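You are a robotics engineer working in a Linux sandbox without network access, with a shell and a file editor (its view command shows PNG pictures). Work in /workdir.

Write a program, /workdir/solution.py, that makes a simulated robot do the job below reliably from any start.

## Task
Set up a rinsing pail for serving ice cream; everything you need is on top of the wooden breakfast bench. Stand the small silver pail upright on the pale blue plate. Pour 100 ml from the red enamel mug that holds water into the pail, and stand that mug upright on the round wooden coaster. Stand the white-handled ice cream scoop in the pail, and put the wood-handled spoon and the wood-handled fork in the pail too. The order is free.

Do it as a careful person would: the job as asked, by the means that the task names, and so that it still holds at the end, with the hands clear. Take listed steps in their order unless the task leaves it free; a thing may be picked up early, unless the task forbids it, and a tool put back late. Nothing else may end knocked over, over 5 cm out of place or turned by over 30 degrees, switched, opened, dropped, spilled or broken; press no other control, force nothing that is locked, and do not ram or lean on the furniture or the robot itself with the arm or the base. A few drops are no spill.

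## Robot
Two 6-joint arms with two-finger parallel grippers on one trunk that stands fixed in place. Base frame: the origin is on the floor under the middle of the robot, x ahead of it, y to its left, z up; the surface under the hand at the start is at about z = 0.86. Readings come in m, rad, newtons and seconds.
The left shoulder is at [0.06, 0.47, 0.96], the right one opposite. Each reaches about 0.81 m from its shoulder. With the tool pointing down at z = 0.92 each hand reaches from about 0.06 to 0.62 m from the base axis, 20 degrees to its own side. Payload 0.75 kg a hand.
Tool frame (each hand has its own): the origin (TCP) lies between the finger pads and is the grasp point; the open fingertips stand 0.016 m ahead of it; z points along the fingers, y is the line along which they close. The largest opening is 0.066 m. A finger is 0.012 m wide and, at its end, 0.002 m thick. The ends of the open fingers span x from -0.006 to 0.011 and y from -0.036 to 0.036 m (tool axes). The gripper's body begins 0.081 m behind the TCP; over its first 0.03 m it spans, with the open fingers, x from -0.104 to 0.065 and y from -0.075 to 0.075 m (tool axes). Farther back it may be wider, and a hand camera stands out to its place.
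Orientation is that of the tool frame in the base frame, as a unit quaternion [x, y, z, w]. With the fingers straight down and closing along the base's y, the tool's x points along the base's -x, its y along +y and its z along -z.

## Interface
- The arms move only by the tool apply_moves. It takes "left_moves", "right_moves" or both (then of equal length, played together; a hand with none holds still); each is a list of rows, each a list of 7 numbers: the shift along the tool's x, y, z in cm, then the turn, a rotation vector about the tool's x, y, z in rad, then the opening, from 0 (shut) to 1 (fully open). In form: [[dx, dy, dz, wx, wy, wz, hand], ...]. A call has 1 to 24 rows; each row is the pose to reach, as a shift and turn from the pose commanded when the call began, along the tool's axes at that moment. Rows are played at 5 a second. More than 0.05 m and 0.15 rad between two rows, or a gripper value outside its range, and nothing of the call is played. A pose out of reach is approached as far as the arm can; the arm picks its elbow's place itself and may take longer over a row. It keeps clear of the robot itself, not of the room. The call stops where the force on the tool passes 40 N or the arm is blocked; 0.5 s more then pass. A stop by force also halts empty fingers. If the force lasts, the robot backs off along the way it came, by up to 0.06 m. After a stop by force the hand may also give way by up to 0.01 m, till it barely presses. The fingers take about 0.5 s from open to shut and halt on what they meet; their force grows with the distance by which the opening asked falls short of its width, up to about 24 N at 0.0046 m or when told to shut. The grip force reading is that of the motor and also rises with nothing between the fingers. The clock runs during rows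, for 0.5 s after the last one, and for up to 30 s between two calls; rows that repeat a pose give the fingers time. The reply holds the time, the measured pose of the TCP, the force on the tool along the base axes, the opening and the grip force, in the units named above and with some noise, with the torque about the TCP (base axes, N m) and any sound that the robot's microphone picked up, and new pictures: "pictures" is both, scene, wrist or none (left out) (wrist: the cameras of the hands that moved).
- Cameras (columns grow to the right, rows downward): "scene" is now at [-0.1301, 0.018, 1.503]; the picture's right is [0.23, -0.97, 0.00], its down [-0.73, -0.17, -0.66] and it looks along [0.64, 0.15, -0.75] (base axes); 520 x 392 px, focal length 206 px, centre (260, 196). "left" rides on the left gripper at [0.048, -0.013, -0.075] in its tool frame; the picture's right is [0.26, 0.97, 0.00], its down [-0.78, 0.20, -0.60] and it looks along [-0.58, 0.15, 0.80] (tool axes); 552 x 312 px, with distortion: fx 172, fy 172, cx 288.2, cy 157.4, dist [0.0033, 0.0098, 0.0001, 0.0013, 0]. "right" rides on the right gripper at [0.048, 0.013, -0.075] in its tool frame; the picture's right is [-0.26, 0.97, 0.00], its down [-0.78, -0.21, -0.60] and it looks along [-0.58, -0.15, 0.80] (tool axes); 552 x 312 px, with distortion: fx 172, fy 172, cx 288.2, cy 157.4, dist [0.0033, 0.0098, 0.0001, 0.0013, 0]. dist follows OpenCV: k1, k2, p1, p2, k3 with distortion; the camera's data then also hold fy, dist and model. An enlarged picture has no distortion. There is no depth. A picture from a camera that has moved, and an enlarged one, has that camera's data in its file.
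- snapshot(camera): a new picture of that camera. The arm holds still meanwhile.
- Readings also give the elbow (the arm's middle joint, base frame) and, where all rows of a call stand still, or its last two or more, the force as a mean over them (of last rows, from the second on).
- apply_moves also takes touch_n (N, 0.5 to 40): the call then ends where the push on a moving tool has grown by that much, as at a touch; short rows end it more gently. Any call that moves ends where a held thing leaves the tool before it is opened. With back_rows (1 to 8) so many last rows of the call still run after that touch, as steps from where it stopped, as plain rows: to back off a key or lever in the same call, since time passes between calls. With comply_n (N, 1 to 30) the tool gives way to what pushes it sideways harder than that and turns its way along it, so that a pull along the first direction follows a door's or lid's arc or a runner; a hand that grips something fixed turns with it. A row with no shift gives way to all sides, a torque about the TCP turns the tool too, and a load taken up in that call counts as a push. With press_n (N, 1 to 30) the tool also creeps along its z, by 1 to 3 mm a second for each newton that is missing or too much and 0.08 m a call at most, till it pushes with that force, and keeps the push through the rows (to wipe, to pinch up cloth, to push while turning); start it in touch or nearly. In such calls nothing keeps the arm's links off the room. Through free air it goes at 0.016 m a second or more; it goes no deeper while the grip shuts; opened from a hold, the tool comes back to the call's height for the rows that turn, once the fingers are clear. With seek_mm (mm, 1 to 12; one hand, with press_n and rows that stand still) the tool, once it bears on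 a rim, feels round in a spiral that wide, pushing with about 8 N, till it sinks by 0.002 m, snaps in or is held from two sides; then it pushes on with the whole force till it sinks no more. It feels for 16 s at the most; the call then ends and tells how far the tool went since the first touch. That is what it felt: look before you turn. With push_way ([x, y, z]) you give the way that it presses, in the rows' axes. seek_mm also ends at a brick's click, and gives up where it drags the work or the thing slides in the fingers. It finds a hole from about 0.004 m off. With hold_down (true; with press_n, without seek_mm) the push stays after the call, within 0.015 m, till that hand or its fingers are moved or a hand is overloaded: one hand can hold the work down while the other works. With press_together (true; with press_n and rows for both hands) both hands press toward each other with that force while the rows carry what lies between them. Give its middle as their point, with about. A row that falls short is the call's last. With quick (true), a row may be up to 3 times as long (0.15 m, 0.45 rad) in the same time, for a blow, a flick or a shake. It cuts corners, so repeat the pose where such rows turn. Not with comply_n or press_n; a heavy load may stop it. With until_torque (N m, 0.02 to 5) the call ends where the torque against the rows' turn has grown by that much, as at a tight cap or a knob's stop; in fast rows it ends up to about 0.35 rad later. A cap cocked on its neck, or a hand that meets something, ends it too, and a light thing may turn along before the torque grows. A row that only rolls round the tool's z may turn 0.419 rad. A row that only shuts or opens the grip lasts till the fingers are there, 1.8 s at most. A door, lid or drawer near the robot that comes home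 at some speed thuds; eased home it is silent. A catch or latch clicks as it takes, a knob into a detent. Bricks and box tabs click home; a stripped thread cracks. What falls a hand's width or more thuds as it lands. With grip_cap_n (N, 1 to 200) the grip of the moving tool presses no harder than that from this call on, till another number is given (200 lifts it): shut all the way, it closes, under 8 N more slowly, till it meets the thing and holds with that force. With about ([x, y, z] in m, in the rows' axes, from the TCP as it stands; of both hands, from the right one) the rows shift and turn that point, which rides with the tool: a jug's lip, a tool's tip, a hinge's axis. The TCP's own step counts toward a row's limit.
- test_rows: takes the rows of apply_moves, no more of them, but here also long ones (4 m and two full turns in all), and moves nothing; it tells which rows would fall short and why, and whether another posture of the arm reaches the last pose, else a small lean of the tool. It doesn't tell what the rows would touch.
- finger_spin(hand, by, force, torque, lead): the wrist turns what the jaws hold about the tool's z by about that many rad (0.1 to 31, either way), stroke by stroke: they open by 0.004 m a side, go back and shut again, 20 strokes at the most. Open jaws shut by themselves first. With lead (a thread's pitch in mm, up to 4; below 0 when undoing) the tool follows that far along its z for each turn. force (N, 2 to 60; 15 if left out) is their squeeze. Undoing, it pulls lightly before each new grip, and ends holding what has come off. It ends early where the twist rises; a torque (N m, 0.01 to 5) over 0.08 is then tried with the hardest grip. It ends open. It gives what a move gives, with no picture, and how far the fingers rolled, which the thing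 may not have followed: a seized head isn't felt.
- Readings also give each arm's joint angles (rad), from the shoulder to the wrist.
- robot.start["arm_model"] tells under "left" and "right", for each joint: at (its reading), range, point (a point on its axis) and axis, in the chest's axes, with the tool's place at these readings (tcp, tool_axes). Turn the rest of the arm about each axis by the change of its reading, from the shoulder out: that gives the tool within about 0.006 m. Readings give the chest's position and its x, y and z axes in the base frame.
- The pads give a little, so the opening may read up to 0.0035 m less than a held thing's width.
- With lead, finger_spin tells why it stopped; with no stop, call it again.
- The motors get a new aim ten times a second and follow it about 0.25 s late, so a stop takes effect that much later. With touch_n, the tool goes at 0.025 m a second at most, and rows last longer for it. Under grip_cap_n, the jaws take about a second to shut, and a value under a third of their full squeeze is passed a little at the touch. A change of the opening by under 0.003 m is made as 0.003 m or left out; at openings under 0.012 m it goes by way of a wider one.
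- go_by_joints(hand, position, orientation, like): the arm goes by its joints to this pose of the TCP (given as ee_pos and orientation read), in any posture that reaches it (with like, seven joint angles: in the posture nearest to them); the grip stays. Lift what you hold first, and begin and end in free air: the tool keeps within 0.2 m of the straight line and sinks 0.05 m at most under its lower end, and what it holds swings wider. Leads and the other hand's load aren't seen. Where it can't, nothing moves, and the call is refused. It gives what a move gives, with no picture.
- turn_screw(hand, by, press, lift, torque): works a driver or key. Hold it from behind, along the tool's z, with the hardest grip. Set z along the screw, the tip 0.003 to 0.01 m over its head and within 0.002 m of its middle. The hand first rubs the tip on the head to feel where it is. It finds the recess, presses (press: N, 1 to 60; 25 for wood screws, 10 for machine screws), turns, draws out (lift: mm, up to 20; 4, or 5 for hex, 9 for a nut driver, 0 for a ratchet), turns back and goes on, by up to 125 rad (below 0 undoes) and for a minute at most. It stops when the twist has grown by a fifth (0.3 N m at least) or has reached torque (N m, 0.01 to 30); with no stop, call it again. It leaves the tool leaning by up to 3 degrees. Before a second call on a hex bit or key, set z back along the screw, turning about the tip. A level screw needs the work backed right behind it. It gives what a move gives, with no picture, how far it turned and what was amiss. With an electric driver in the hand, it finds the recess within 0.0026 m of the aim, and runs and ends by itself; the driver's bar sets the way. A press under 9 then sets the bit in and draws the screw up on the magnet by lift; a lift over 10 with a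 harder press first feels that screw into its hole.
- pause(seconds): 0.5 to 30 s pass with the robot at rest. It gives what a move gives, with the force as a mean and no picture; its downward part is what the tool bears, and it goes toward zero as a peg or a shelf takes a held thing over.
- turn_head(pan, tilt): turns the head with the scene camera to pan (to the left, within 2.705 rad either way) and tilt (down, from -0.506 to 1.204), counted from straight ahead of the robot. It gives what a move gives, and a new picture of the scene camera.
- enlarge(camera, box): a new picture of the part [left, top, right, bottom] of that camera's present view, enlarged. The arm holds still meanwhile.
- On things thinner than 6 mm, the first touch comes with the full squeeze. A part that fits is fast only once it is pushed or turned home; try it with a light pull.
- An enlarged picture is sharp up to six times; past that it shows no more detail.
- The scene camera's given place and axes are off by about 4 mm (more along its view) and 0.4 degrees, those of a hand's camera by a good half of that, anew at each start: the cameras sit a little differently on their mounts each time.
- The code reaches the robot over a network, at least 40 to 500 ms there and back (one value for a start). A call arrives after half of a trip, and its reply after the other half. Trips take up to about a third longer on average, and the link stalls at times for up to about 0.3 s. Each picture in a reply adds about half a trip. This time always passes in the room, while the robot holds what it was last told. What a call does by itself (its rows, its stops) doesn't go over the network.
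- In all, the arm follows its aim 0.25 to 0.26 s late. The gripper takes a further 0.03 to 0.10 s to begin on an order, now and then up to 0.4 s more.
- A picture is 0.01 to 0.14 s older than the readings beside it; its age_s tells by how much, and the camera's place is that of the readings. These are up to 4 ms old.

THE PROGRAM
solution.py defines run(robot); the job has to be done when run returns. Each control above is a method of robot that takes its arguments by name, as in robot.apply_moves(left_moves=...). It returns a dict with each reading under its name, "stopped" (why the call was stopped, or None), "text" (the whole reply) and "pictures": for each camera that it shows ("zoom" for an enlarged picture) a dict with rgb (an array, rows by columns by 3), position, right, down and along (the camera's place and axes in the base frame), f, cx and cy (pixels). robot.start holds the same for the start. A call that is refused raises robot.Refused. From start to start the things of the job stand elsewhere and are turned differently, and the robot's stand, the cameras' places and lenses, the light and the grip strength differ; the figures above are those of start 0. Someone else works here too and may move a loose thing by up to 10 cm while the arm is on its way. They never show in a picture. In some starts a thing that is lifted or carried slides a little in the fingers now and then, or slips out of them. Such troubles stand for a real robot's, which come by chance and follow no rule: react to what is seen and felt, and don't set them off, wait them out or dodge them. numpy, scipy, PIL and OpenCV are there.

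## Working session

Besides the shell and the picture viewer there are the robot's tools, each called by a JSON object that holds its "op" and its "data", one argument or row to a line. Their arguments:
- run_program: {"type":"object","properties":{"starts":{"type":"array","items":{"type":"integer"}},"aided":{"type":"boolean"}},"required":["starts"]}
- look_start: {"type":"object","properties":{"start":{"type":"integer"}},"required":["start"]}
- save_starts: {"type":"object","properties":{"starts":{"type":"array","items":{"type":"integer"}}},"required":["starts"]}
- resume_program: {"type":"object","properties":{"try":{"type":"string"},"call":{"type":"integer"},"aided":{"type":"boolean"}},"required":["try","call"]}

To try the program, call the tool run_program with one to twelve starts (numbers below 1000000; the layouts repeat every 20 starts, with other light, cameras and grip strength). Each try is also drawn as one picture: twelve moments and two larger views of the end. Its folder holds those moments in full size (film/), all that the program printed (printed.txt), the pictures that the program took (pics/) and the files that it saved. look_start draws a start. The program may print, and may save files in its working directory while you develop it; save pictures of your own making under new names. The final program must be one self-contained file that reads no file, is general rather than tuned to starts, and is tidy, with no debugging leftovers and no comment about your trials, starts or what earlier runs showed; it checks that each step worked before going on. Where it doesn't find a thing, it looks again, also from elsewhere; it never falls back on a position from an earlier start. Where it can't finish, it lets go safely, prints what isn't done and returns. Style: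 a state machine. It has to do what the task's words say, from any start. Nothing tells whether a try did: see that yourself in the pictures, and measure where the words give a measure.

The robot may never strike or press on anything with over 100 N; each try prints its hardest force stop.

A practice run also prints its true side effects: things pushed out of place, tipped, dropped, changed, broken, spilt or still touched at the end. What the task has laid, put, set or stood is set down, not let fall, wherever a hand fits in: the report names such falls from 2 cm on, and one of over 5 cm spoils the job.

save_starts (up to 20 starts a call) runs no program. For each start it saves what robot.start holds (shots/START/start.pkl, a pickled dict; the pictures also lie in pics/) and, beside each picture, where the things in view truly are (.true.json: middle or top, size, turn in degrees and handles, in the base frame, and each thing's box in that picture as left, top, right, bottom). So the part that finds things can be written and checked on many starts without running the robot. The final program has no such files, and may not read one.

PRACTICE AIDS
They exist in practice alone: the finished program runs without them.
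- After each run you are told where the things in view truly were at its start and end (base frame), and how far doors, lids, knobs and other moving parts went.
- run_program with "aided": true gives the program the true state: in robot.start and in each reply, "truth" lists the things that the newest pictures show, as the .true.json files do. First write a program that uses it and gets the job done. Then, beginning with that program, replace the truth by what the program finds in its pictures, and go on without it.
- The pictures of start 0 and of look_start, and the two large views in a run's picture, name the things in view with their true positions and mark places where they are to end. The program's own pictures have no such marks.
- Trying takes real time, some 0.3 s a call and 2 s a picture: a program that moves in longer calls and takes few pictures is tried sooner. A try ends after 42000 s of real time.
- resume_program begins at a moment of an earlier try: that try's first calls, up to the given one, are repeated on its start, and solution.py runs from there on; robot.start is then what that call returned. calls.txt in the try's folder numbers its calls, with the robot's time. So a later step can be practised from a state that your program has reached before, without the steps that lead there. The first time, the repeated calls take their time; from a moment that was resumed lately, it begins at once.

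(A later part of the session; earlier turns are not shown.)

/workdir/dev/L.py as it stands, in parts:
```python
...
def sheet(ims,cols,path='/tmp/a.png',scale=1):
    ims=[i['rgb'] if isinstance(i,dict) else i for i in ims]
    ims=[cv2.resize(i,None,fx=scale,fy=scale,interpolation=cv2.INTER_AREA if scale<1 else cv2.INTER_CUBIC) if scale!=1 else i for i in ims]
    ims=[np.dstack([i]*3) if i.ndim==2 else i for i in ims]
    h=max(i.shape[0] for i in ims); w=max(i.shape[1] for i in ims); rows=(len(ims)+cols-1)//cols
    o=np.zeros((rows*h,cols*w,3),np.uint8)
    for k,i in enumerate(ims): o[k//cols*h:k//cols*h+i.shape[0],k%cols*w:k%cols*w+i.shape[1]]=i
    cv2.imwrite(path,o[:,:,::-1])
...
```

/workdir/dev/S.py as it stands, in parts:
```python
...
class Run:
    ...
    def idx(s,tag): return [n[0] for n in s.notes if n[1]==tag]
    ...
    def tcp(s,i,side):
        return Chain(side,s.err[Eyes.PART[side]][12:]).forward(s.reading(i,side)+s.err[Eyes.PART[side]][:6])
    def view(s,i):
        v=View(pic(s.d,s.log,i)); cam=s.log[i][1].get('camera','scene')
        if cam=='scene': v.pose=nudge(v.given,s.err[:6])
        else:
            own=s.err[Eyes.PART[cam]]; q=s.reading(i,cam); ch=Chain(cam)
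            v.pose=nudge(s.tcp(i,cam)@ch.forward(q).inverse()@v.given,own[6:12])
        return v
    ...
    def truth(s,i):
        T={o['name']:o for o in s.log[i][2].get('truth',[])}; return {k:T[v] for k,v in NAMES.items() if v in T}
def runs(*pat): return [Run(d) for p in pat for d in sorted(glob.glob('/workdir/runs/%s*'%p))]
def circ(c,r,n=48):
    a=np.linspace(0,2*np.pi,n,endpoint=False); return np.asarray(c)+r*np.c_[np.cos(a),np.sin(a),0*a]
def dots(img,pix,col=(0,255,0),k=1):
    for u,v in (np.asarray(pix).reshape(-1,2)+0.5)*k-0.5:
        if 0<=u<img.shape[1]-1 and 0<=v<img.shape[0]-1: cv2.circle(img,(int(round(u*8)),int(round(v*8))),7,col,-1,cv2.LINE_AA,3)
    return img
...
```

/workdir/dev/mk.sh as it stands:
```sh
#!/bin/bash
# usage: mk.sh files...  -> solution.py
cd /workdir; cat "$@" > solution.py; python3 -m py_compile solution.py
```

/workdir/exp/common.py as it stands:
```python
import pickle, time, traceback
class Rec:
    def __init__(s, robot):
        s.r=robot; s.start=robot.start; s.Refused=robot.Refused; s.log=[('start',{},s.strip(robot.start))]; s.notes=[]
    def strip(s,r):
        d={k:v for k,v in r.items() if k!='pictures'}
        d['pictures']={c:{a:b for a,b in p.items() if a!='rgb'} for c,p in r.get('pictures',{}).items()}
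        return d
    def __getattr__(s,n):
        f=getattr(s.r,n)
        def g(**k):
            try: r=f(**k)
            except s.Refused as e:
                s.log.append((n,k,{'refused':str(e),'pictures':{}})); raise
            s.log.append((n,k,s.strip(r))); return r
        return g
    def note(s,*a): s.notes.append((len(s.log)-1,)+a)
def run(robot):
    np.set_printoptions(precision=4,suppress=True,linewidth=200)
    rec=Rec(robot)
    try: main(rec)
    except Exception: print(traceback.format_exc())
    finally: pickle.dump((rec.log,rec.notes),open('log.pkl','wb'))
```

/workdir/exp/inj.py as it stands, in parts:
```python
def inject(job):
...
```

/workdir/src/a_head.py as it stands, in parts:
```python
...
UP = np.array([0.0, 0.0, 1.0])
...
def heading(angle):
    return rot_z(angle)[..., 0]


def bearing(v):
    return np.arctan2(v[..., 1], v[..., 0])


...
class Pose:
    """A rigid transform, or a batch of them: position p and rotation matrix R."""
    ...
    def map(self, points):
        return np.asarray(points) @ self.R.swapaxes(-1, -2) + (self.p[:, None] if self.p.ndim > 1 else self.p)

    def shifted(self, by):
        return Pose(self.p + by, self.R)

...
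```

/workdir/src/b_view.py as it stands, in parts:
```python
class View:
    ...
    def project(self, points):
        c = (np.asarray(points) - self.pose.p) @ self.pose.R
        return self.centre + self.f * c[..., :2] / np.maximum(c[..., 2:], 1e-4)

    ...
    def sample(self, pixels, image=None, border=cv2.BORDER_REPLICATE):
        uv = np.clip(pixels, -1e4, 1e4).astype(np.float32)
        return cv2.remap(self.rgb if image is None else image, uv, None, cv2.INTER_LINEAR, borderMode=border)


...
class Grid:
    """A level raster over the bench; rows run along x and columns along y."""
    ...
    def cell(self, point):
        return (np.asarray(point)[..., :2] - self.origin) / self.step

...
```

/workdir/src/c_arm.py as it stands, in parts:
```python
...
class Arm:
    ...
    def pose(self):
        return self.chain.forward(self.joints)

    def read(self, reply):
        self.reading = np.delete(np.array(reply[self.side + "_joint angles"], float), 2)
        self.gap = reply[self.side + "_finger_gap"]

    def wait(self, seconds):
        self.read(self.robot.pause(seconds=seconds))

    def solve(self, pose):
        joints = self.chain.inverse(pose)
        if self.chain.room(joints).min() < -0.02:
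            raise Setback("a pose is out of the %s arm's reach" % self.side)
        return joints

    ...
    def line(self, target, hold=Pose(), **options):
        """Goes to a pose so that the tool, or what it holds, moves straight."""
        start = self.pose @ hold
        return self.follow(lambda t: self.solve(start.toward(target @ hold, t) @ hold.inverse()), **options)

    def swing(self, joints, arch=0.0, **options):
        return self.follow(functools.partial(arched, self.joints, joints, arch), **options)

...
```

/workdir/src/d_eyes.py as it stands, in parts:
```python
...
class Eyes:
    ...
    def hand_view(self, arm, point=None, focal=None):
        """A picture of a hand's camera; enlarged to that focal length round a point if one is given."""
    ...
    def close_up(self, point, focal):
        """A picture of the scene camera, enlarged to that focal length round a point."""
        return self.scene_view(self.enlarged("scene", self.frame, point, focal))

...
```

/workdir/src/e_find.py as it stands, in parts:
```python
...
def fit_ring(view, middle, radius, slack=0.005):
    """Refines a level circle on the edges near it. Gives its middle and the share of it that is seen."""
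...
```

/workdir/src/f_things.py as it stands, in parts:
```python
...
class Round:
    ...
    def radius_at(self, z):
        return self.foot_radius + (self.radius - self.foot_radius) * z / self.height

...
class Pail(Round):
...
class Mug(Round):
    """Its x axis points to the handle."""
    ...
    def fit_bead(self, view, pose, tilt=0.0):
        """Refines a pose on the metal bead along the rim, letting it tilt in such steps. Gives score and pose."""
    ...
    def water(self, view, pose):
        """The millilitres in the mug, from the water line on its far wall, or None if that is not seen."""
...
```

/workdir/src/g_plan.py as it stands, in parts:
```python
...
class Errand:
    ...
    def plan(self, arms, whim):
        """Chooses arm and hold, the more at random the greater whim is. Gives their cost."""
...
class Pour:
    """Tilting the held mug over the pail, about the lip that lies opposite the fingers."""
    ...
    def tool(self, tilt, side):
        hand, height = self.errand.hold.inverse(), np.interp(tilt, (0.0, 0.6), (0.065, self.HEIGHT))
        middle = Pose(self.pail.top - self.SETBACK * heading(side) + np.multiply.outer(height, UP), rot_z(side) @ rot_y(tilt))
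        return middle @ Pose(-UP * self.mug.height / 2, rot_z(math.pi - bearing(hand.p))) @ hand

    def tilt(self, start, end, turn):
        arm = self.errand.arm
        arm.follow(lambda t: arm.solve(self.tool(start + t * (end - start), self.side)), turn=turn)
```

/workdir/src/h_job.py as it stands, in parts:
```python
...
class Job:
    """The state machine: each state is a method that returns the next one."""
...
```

View /tmp/a.png

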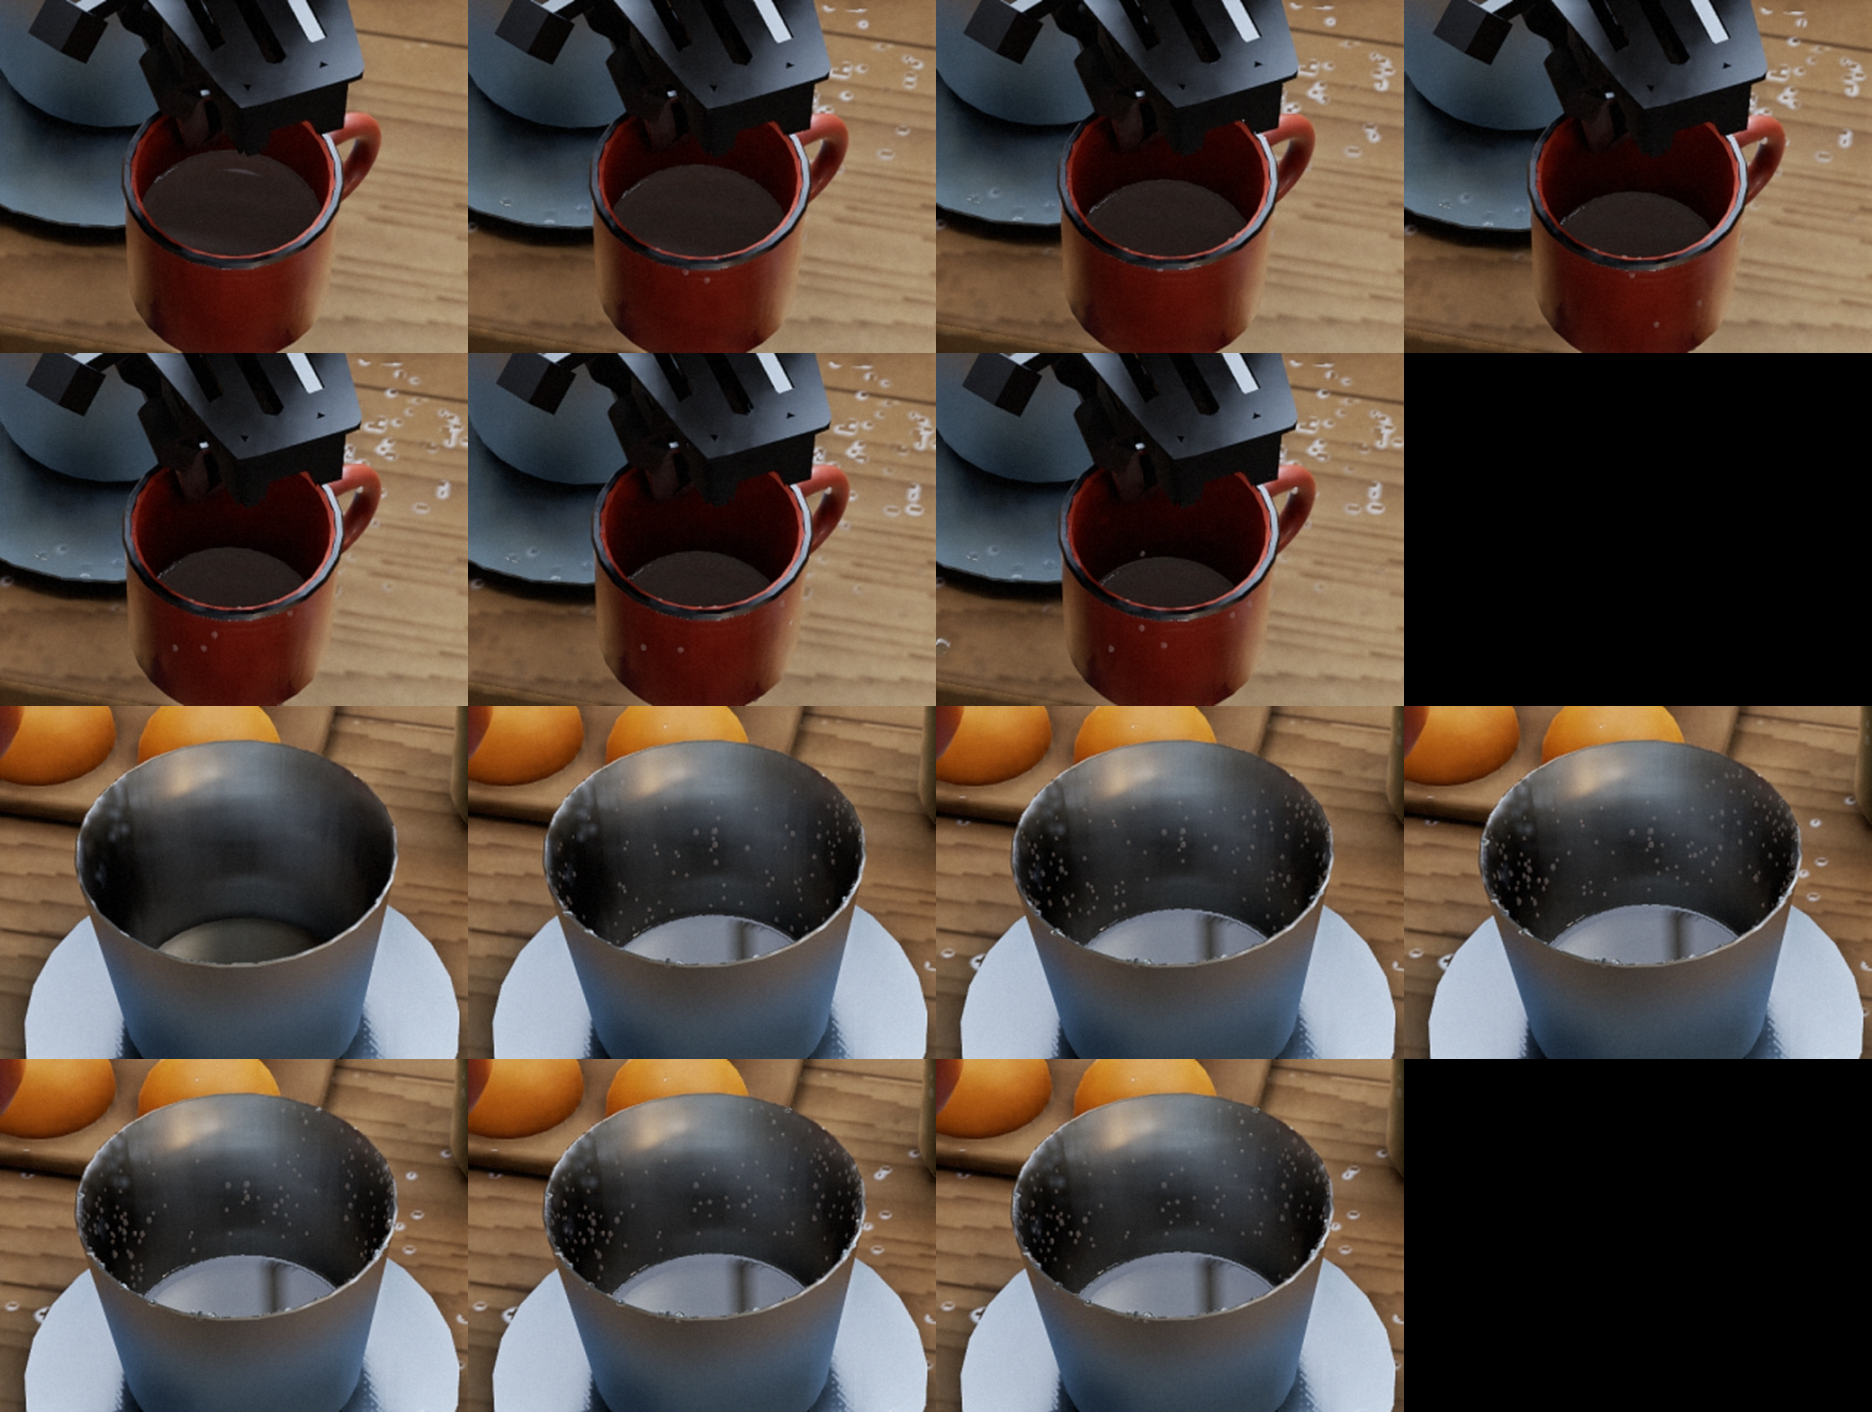

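```bash
cd /workdir && cat > /tmp/t.py <<'E'
exec(open('/workdir/dev/S.py').read())
r=runs('013')[0]
hold=Pose(*[[0.0010310176994551279, -0.034368799403502154, 0.06811690076128407], [[-0.9391173131972297, 0.3435455586462944, -0.00592631315588463], [0.34354588919398293, 0.9391353650206601, 0.0009940751615509786], [0.005907120375589895, -0.0011024073279485807, -0.999981945150487]]])
mug=Mug(); ims=[]
for i in r.idx('S'):
    v=r.view(i); p0=r.tcp(i,'left')@hold
    p0=Pose(p0.map(mug.height*UP)-mug.height*UP)
    s,p=mug.fit_bead(v,p0)
    print('S %.2f'%s,p.p-p0.p,mug.water(v,p), r.truth(i)['mug']['tilt'],r.truth(i)['mug']['foot_top_z'],p.p[2])
for i in r.idx('T'):
    p0=r.tcp(i,'left')@hold
    print(r.truth(i).get('mug'),np.degrees(np.arccos(p0.R[2,2])))
pail=Pail()
for i in r.idx('P'):
    v=r.view(i); top,seen=fit_ring(v,np.array([0.3958,0.153,0.973]),0.066); print(top,seen)
    far=bearing(top-v.pose.p)+np.linspace(-0.8,0.8,400)
    z=np.arange(0.03,-0.005,-0.0002)
    pts=top-0.1*UP+heading(far)[None]*(pail.radius_at(z)[:,None,None]-0.002)+z[:,None,None]*UP
    im=v.sample(v.project(pts)).copy(); im[::25,:8]=(0,255,0); ims.append(im)
    g=np.log(im.astype(float).mean(-1)+10)[:,100:300]; d=np.abs(g[4:]-g[:-4]).mean(1); k=d.argmax(); print('level',z[k+2])
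for i in r.idx('H'): ims.append(r.view(i).rgb)
sheet(ims,4,scale=0.9)
E
python3 /tmp/t.py | cut -c1-2500
```

```text
S 0.61 [-0.0025  0.0027  0.    ] 141.8186061852733 0 [0.92, 0.996] 0.9205005587433693
S 0.61 [-0.003  0.002  0.   ] 116.14123220190152 0 [0.92, 0.996] 0.9211543797220152
S 0.62 [-0.0031  0.0018  0.    ] 84.01210299811594 0 [0.92, 0.995] 0.9203757055209221
S 0.64 [-0.0038  0.0019  0.    ] 61.55912646599187 0 [0.921, 0.996] 0.9214784643601609
S 0.62 [-0.0025  0.0021  0.    ] 49.861933904133004 0 [0.922, 0.997] 0.9221530777154963
S 0.61 [-0.0018  0.0017  0.    ] 39.90881441193365 0 [0.921, 0.997] 0.9209863442868164
S 0.62 [-0.0029  0.0023  0.    ] None 0 [0.921, 0.996] 0.9212698720044871
{'name': 'enamel camping mug', 'centre': [0.42, 0.147, 1.013], 'size': [0.111, 0.072, 0.075], 'yaw': -47.0, 'tilt': 51, 'foot_top_z': [0.949, 1.078], 'handles': [[0.45, 0.111, 1.027]]} 51.39923965315808
{'name': 'enamel camping mug', 'centre': [0.42, 0.148, 1.014], 'size': [0.111, 0.072, 0.075], 'yaw': -50.0, 'tilt': 60, 'foot_top_z': [0.95, 1.078], 'handles': [[0.449, 0.111, 1.029]]} 59.63864016899461
{'name': 'enamel camping mug', 'centre': [0.42, 0.147, 1.014], 'size': [0.111, 0.072, 0.075], 'yaw': -52.0, 'tilt': 67, 'foot_top_z': [0.951, 1.077], 'handles': [[0.447, 0.109, 1.03]]} 66.58761770998403
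{'name': 'enamel camping mug', 'centre': [0.419, 0.147, 1.015], 'size': [0.111, 0.072, 0.075], 'yaw': -53.0, 'tilt': 72, 'foot_top_z': [0.953, 1.076], 'handles': [[0.445, 0.109, 1.031]]} 71.6754369201147
{'name': 'enamel camping mug', 'centre': [0.42, 0.147, 1.015], 'size': [0.111, 0.072, 0.075], 'yaw': -54.0, 'tilt': 75, 'foot_top_z': [0.954, 1.075], 'handles': [[0.445, 0.108, 1.031]]} 75.54927427145518
{'name': 'enamel camping mug', 'centre': [0.418, 0.147, 1.015], 'size': [0.111, 0.072, 0.075], 'yaw': -55.0, 'tilt': 79, 'foot_top_z': [0.956, 1.074], 'handles': [[0.443, 0.107, 1.032]]} 79.41371775482472
[0.3955 0.153  0.973 ] 0.9583333333333334
level 0.0038000000000001574
[0.3956 0.1529 0.973 ] 0.9027777777777778
level 0.005800000000000145
[0.3956 0.1529 0.973 ] 0.9166666666666666
level 0.009400000000000124
[0.3955 0.1529 0.973 ] 0.8888888888888888
level 0.012000000000000108
[0.3955 0.1528 0.973 ] 0.875
level 0.0134000000000001
[0.3954 0.1529 0.973 ] 0.9166666666666666
level 0.014400000000000093
[0.3955 0.153  0.973 ] 0.9166666666666666
level 0.015200000000000088
```

View /tmp/a.png

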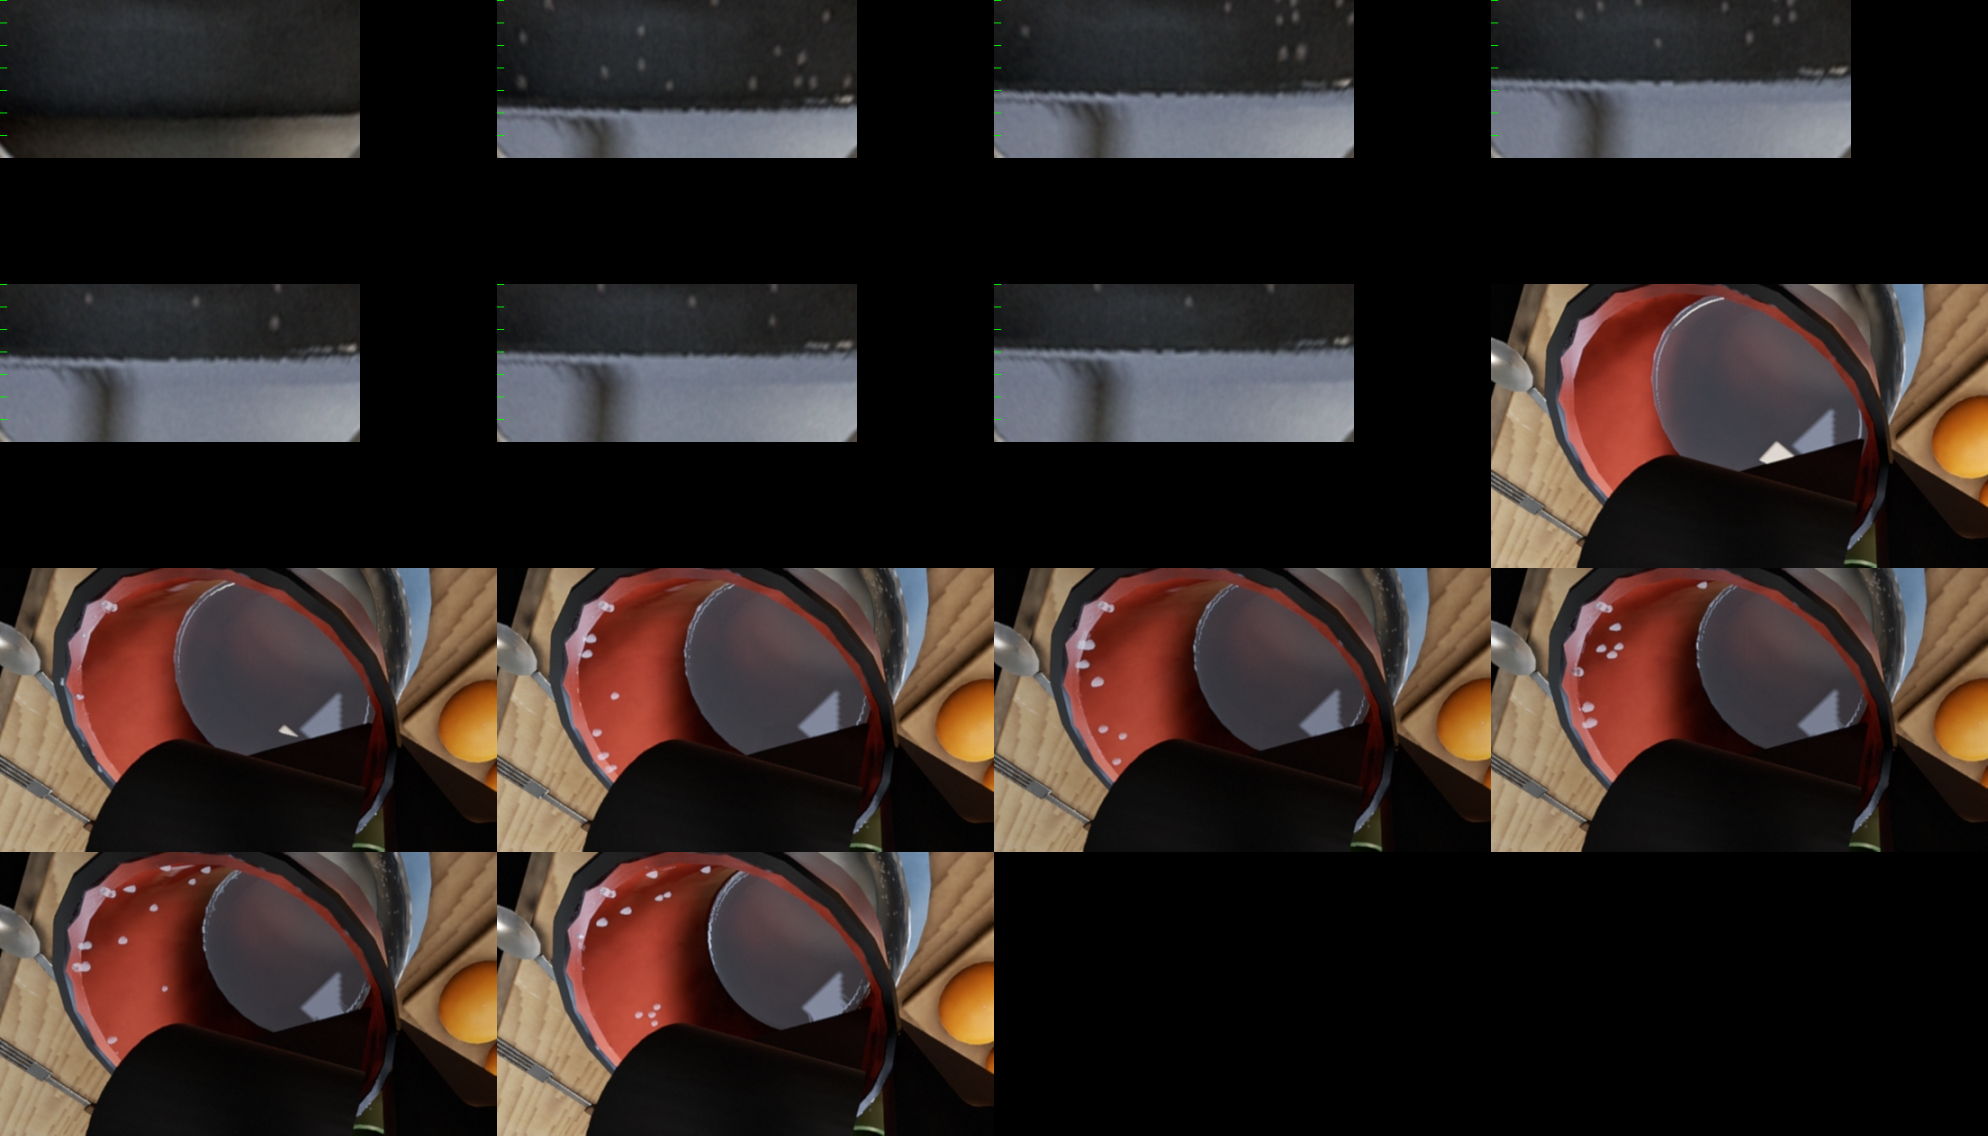

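```bash
cd /workdir && cat > /tmp/t.py <<'E'
exec(open('/workdir/dev/S.py').read())
r=runs('013')[0]
ims=[r.view(i).rgb for i in (r.idx('S')[0],r.idx('S')[3],r.idx('H')[0],r.idx('H')[4])]
sheet(ims,2,scale=1.9)
E
python3 /tmp/t.py | cut -c1-2500
```

```text
(no output)
```

View /tmp/a.png

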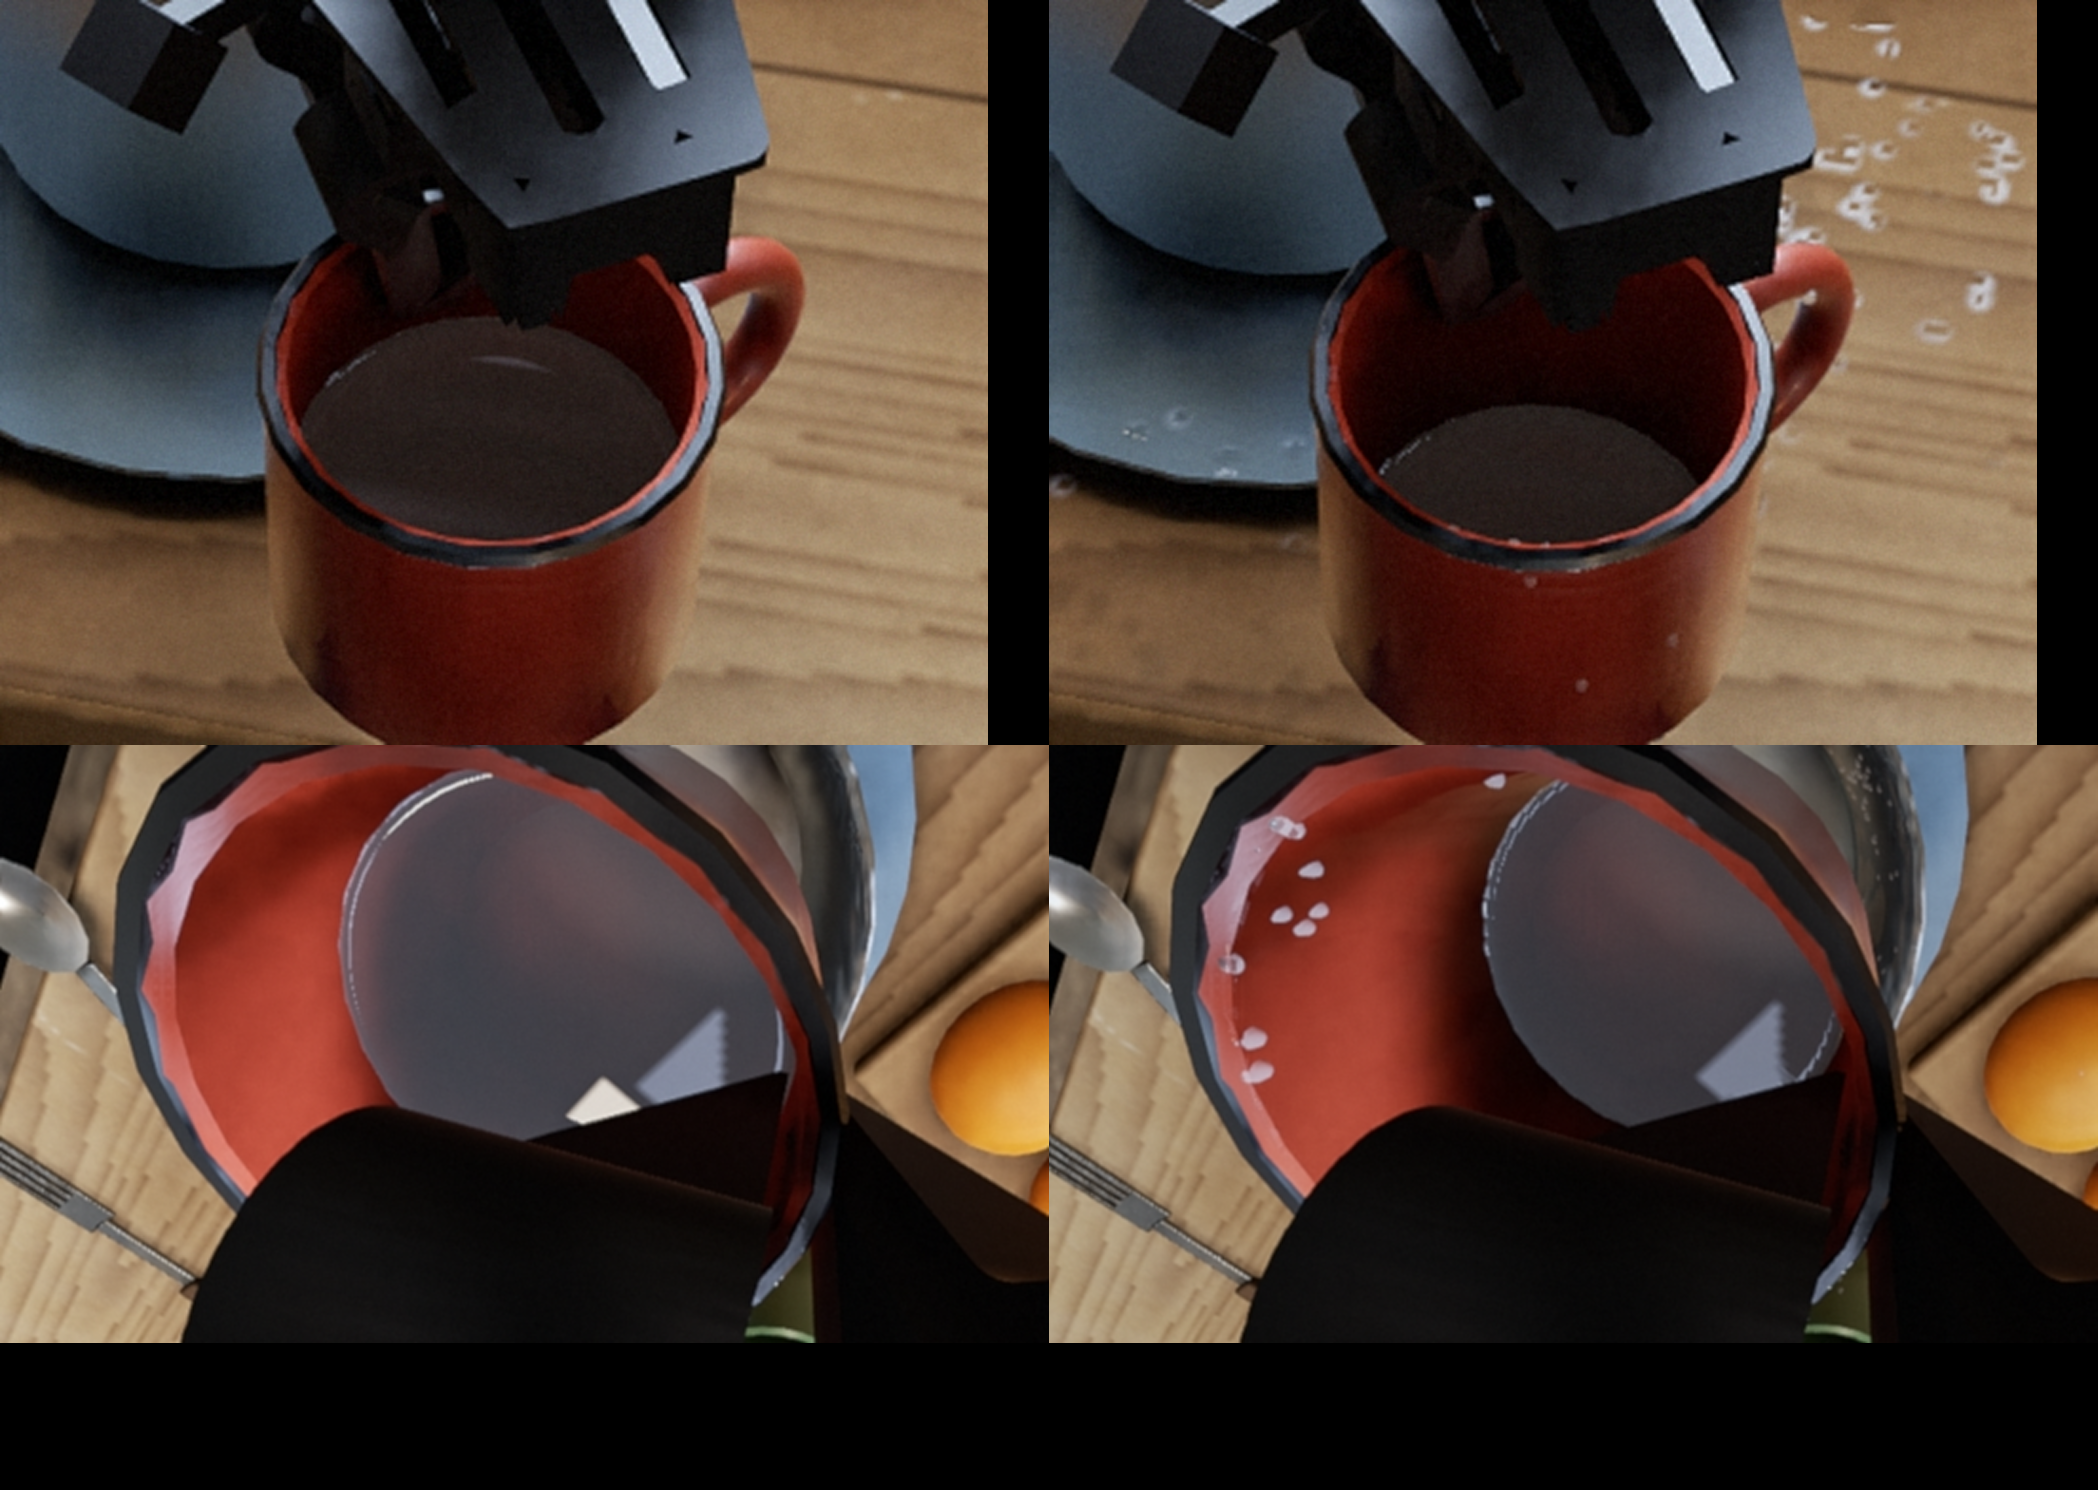

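```bash
cd /workdir && cat > /tmp/t.py <<'E'
exec(open('/workdir/dev/S.py').read())
r=runs('013')[0]
def top(v,c,half,step=0.0002,rs=()):
    g=Grid(c[0]-half,c[0]+half,c[1]-half,c[1]+half,step); im=g.plan(v,c[2])[0]
    im=(255*(im/255.)**0.6).astype(np.uint8).copy()
    for R in rs: dots(im,g.cell(circ(c,R,40))[:,::-1])
    return im[::-1,::-1]
hold=Pose(*[[0.0010310176994551279, -0.034368799403502154, 0.06811690076128407], [[-0.9391173131972297, 0.3435455586462944, -0.00592631315588463], [0.34354588919398293, 0.9391353650206601, 0.0009940751615509786], [0.005907120375589895, -0.0011024073279485807, -0.999981945150487]]])
mug=Mug(); ims=[]
i=r.idx('S')[0]
v=r.view(i); p0=r.tcp(i,'left')@hold; print(v.f,v.pose.p,v.given.p)
p0=Pose(p0.map(mug.height*UP)-mug.height*UP)
s,p=mug.fit_bead(v,p0)
ims.append(top(v,p.p+0.075*UP,0.045,0.00013,(0.032,0.036)))
ims.append(top(v,p.p+0.0477*UP,0.045,0.00013,(0.0325,)))
ims.append(top(v,p.p,0.045,0.00013,(0.036,)))
v=r.view(r.idx('P')[5]); c=np.array([0.3955,0.1529,0.873])
ims.append(top(v,c+0.1*UP,0.075,0.00022,(0.066,)))
ims.append(top(v,c+0.0144*UP,0.075,0.00022,(0.0512,)))
v=r.view(r.idx('S')[0])
ims.append(top(v,c,0.075,0.00022,(0.051,)))
sheet(ims,3,scale=0.95)
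E
python3 /tmp/t.py | cut -c1-2500
```

```text
2000.7 [-0.1334  0.0162  1.5024] [-0.1321  0.0152  1.4992]
```

View /tmp/a.png

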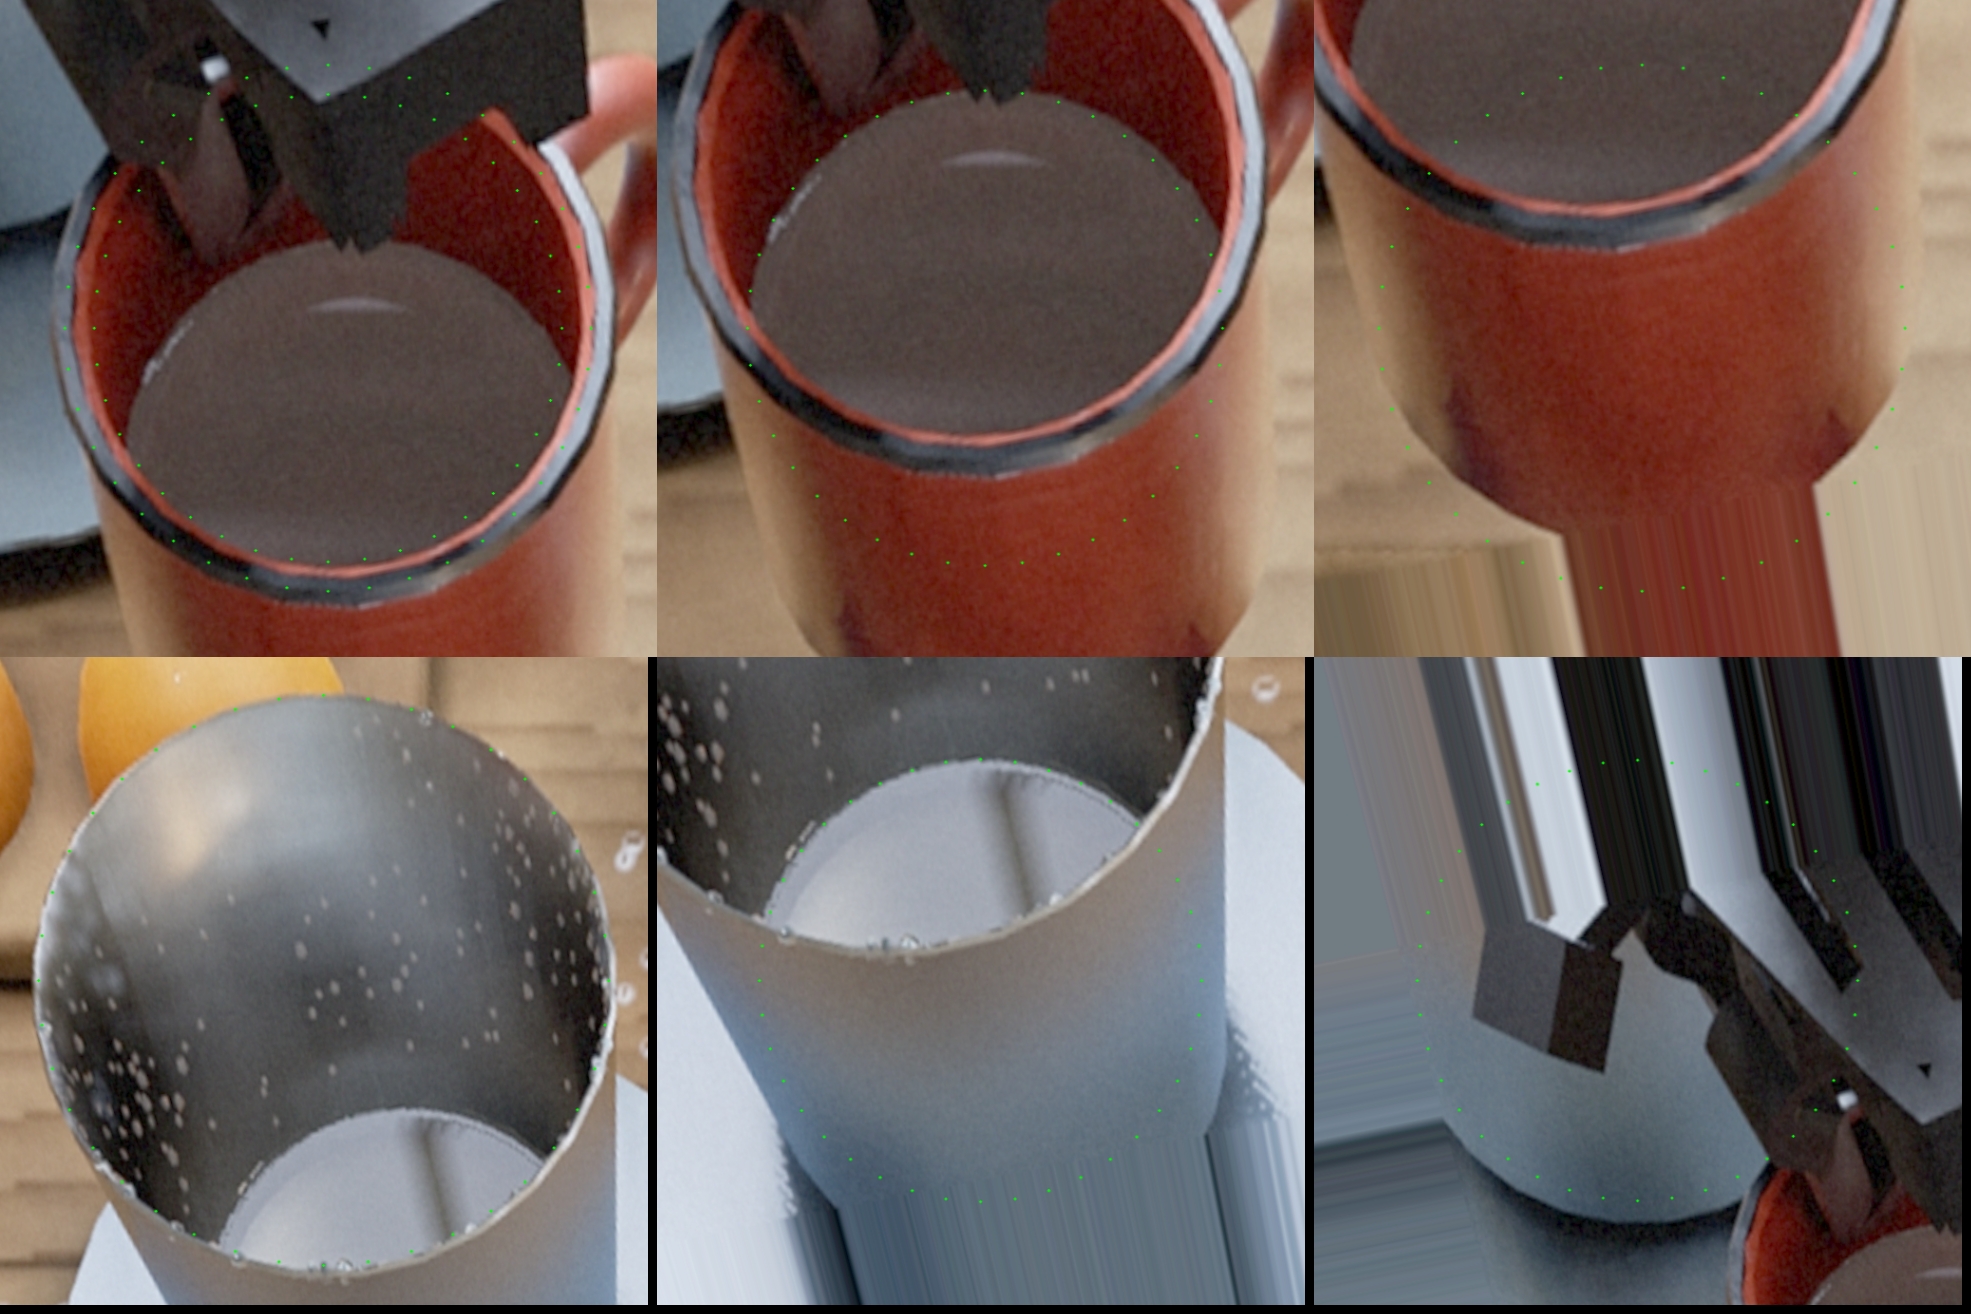

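```bash
cd /workdir && cat > exp/p2.py <<'E'
def main(robot):
    job=Job(robot); inject(job); eyes=job.eyes; arm=job.errand.arm; pail=job.world.pail; mug=job.world.mug; hold=job.errand.hold
    pour=Pour(job.errand,pail); home=pour.tool(0.0,pour.side)
    pail.pose=Pose([0.38,0.35,0.83])
    def measure():
        arm.line(home.shifted([-0.16,0.0,0]),speed=0.07); arm.line(home.shifted([-0.17,-0.09,-0.08]),speed=0.07); arm.wait(2.5)
        eyes.close_up((arm.pose@hold).map(0.07*UP),2000); robot.note('S')
        eyes.hand_view(arm); robot.note('H')
        arm.line(home.shifted([-0.16,0.1,0]),speed=0.07)
    arm.line(arm.pose.shifted(0.1*UP),speed=0.07); arm.swing(arm.solve(home),speed=0.08); measure()
    arm.line(pour.tool(0.0,pour.side),speed=0.07)
    pour.tilt(0,0.65,0.3); pour.tilt(0.65,np.radians(75.5),0.35); arm.wait(2)
    eyes.hand_view(arm); robot.note('T')
    pour.tilt(np.radians(75.5),0,0.4); arm.line(arm.pose.shifted(0.05*UP)); measure()
E
dev/mk.sh src/*.py exp/common.py exp/inj.py exp/p2.py
```

```text
(no output)
```

{"op": "resume_program", "data": {
  "try": "007_start0",
  "call": 103,
  "aided": true
}}

```text
start 0: the program ran to its end; ended at 239 s after 26 calls; force stops 0; side effects: spilled 114 ml or g; camp mug is still touched; something was spilt; picture: runs/014_start0/film.png
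truly, at the start (base frame, m): ice pail middle [0.43, -0.03, 0.91], turned 90.0 degrees; dessert plate middle [0.39, 0.15, 0.866], turned 90.0 degrees; enamel camping mug middle [0.422, 0.351, 0.897], turned 81.0 degrees; birch coaster middle [0.424, 0.48, 0.864], turned 97.0 degrees; ice cream scoop middle [0.29, 0.451, 0.873], turned -113.0 degrees; wood-handled spoon middle [0.294, -0.073, 0.864], turned 62.0 degrees; wood-handled fork middle [0.33, -0.209, 0.864], turned 77.0 degrees; enamel water jug middle [0.573, -0.43, 0.945], turned -150.0 degrees; halved orange middle [0.558, 0.205, 0.892], turned 170.0 degrees; halved orange middle [0.558, 0.295, 0.892], turned -150.0 degrees; batter jug middle [0.583, -0.668, 0.92], turned -110.0 degrees; stoneware mug middle [0.561, 0.025, 0.905], turned -120.0 degrees; ground coffee jar middle [0.57, -0.23, 0.903], turned -90.0 degrees; small cutting board middle [0.6, 0.25, 0.867], turned 90.0 degrees
truly, at the end (base frame, m): ice pail middle [0.398, 0.151, 0.923], turned 84.0 degrees; dessert plate middle [0.39, 0.15, 0.866], turned 90.0 degrees; enamel camping mug middle [0.262, 0.249, 1.042], turned -40.0 degrees; birch coaster middle [0.424, 0.48, 0.864], turned 97.0 degrees; ice cream scoop middle [0.29, 0.451, 0.873], turned -113.0 degrees; wood-handled spoon middle [0.294, -0.073, 0.864], turned 62.0 degrees; wood-handled fork middle [0.33, -0.209, 0.864], turned 77.0 degrees; halved orange middle [0.558, 0.295, 0.892], turned -150.0 degrees; halved orange middle [0.558, 0.205, 0.892], turned 170.0 degrees; small cutting board middle [0.6, 0.25, 0.867], turned 90.0 degrees; halved orange middle [0.643, 0.295, 0.892], turned 130.0 degrees; nut dish middle [0.585, 0.46, 0.872], turned 90.0 degrees; stoneware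 mug middle [0.561, 0.025, 0.905], turned -120.0 degrees; halved orange middle [0.643, 0.205, 0.892], turned 90.0 degrees; walnut middle [0.629, 0.416, 0.881], turned 90.0 degrees
truly, parts that move: breakfast bench second top drawer slides from 0 (shut) to 710 (open) mm: 0 at the start, 0 to 0 on the way, 0 at the end
```

```bash
cd /workdir && cat > /tmp/t.py <<'E'
exec(open('/workdir/dev/S.py').read())
r=runs('014')[0]
hold=Pose(*[[0.0010310176994551279, -0.034368799403502154, 0.06811690076128407], [[-0.9391173131972297, 0.3435455586462944, -0.00592631315588463], [0.34354588919398293, 0.9391353650206601, 0.0009940751615509786], [0.005907120375589895, -0.0011024073279485807, -0.999981945150487]]])
mug=Mug(); ims=[]
for i in r.idx('S'):
    v=r.view(i); p0=r.tcp(i,'left')@hold
    p0=Pose(p0.map(mug.height*UP)-mug.height*UP)
    s,p=mug.fit_bead(v,p0)
    print('S %.2f'%s,p.p-p0.p,mug.water(v,p), r.truth(i)['mug']['tilt'],r.truth(i)['mug']['foot_top_z'],p.p[2])
for i in r.idx('T'):
    p0=r.tcp(i,'left')@hold
    print(r.truth(i).get('mug'),np.degrees(np.arccos(p0.R[2,2])))
sheet([r.view(i).rgb for i in r.pics()],3)
E
python3 /tmp/t.py | cut -c1-2500; cat runs/014*/printed.txt
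```

```text
S 0.62 [-0.0029  0.002   0.    ] 142.9515881395596 0 [0.921, 0.997] 0.9213708375043635
S 0.60 [-0.0023  0.0029  0.    ] None 1 [0.922, 0.998] 0.9217596678156053
{'name': 'enamel camping mug', 'centre': [0.404, 0.344, 0.974], 'size': [0.111, 0.072, 0.075], 'yaw': -54.0, 'tilt': 75, 'foot_top_z': [0.913, 1.035], 'handles': [[0.429, 0.305, 0.991]]} 75.06078984433532
```

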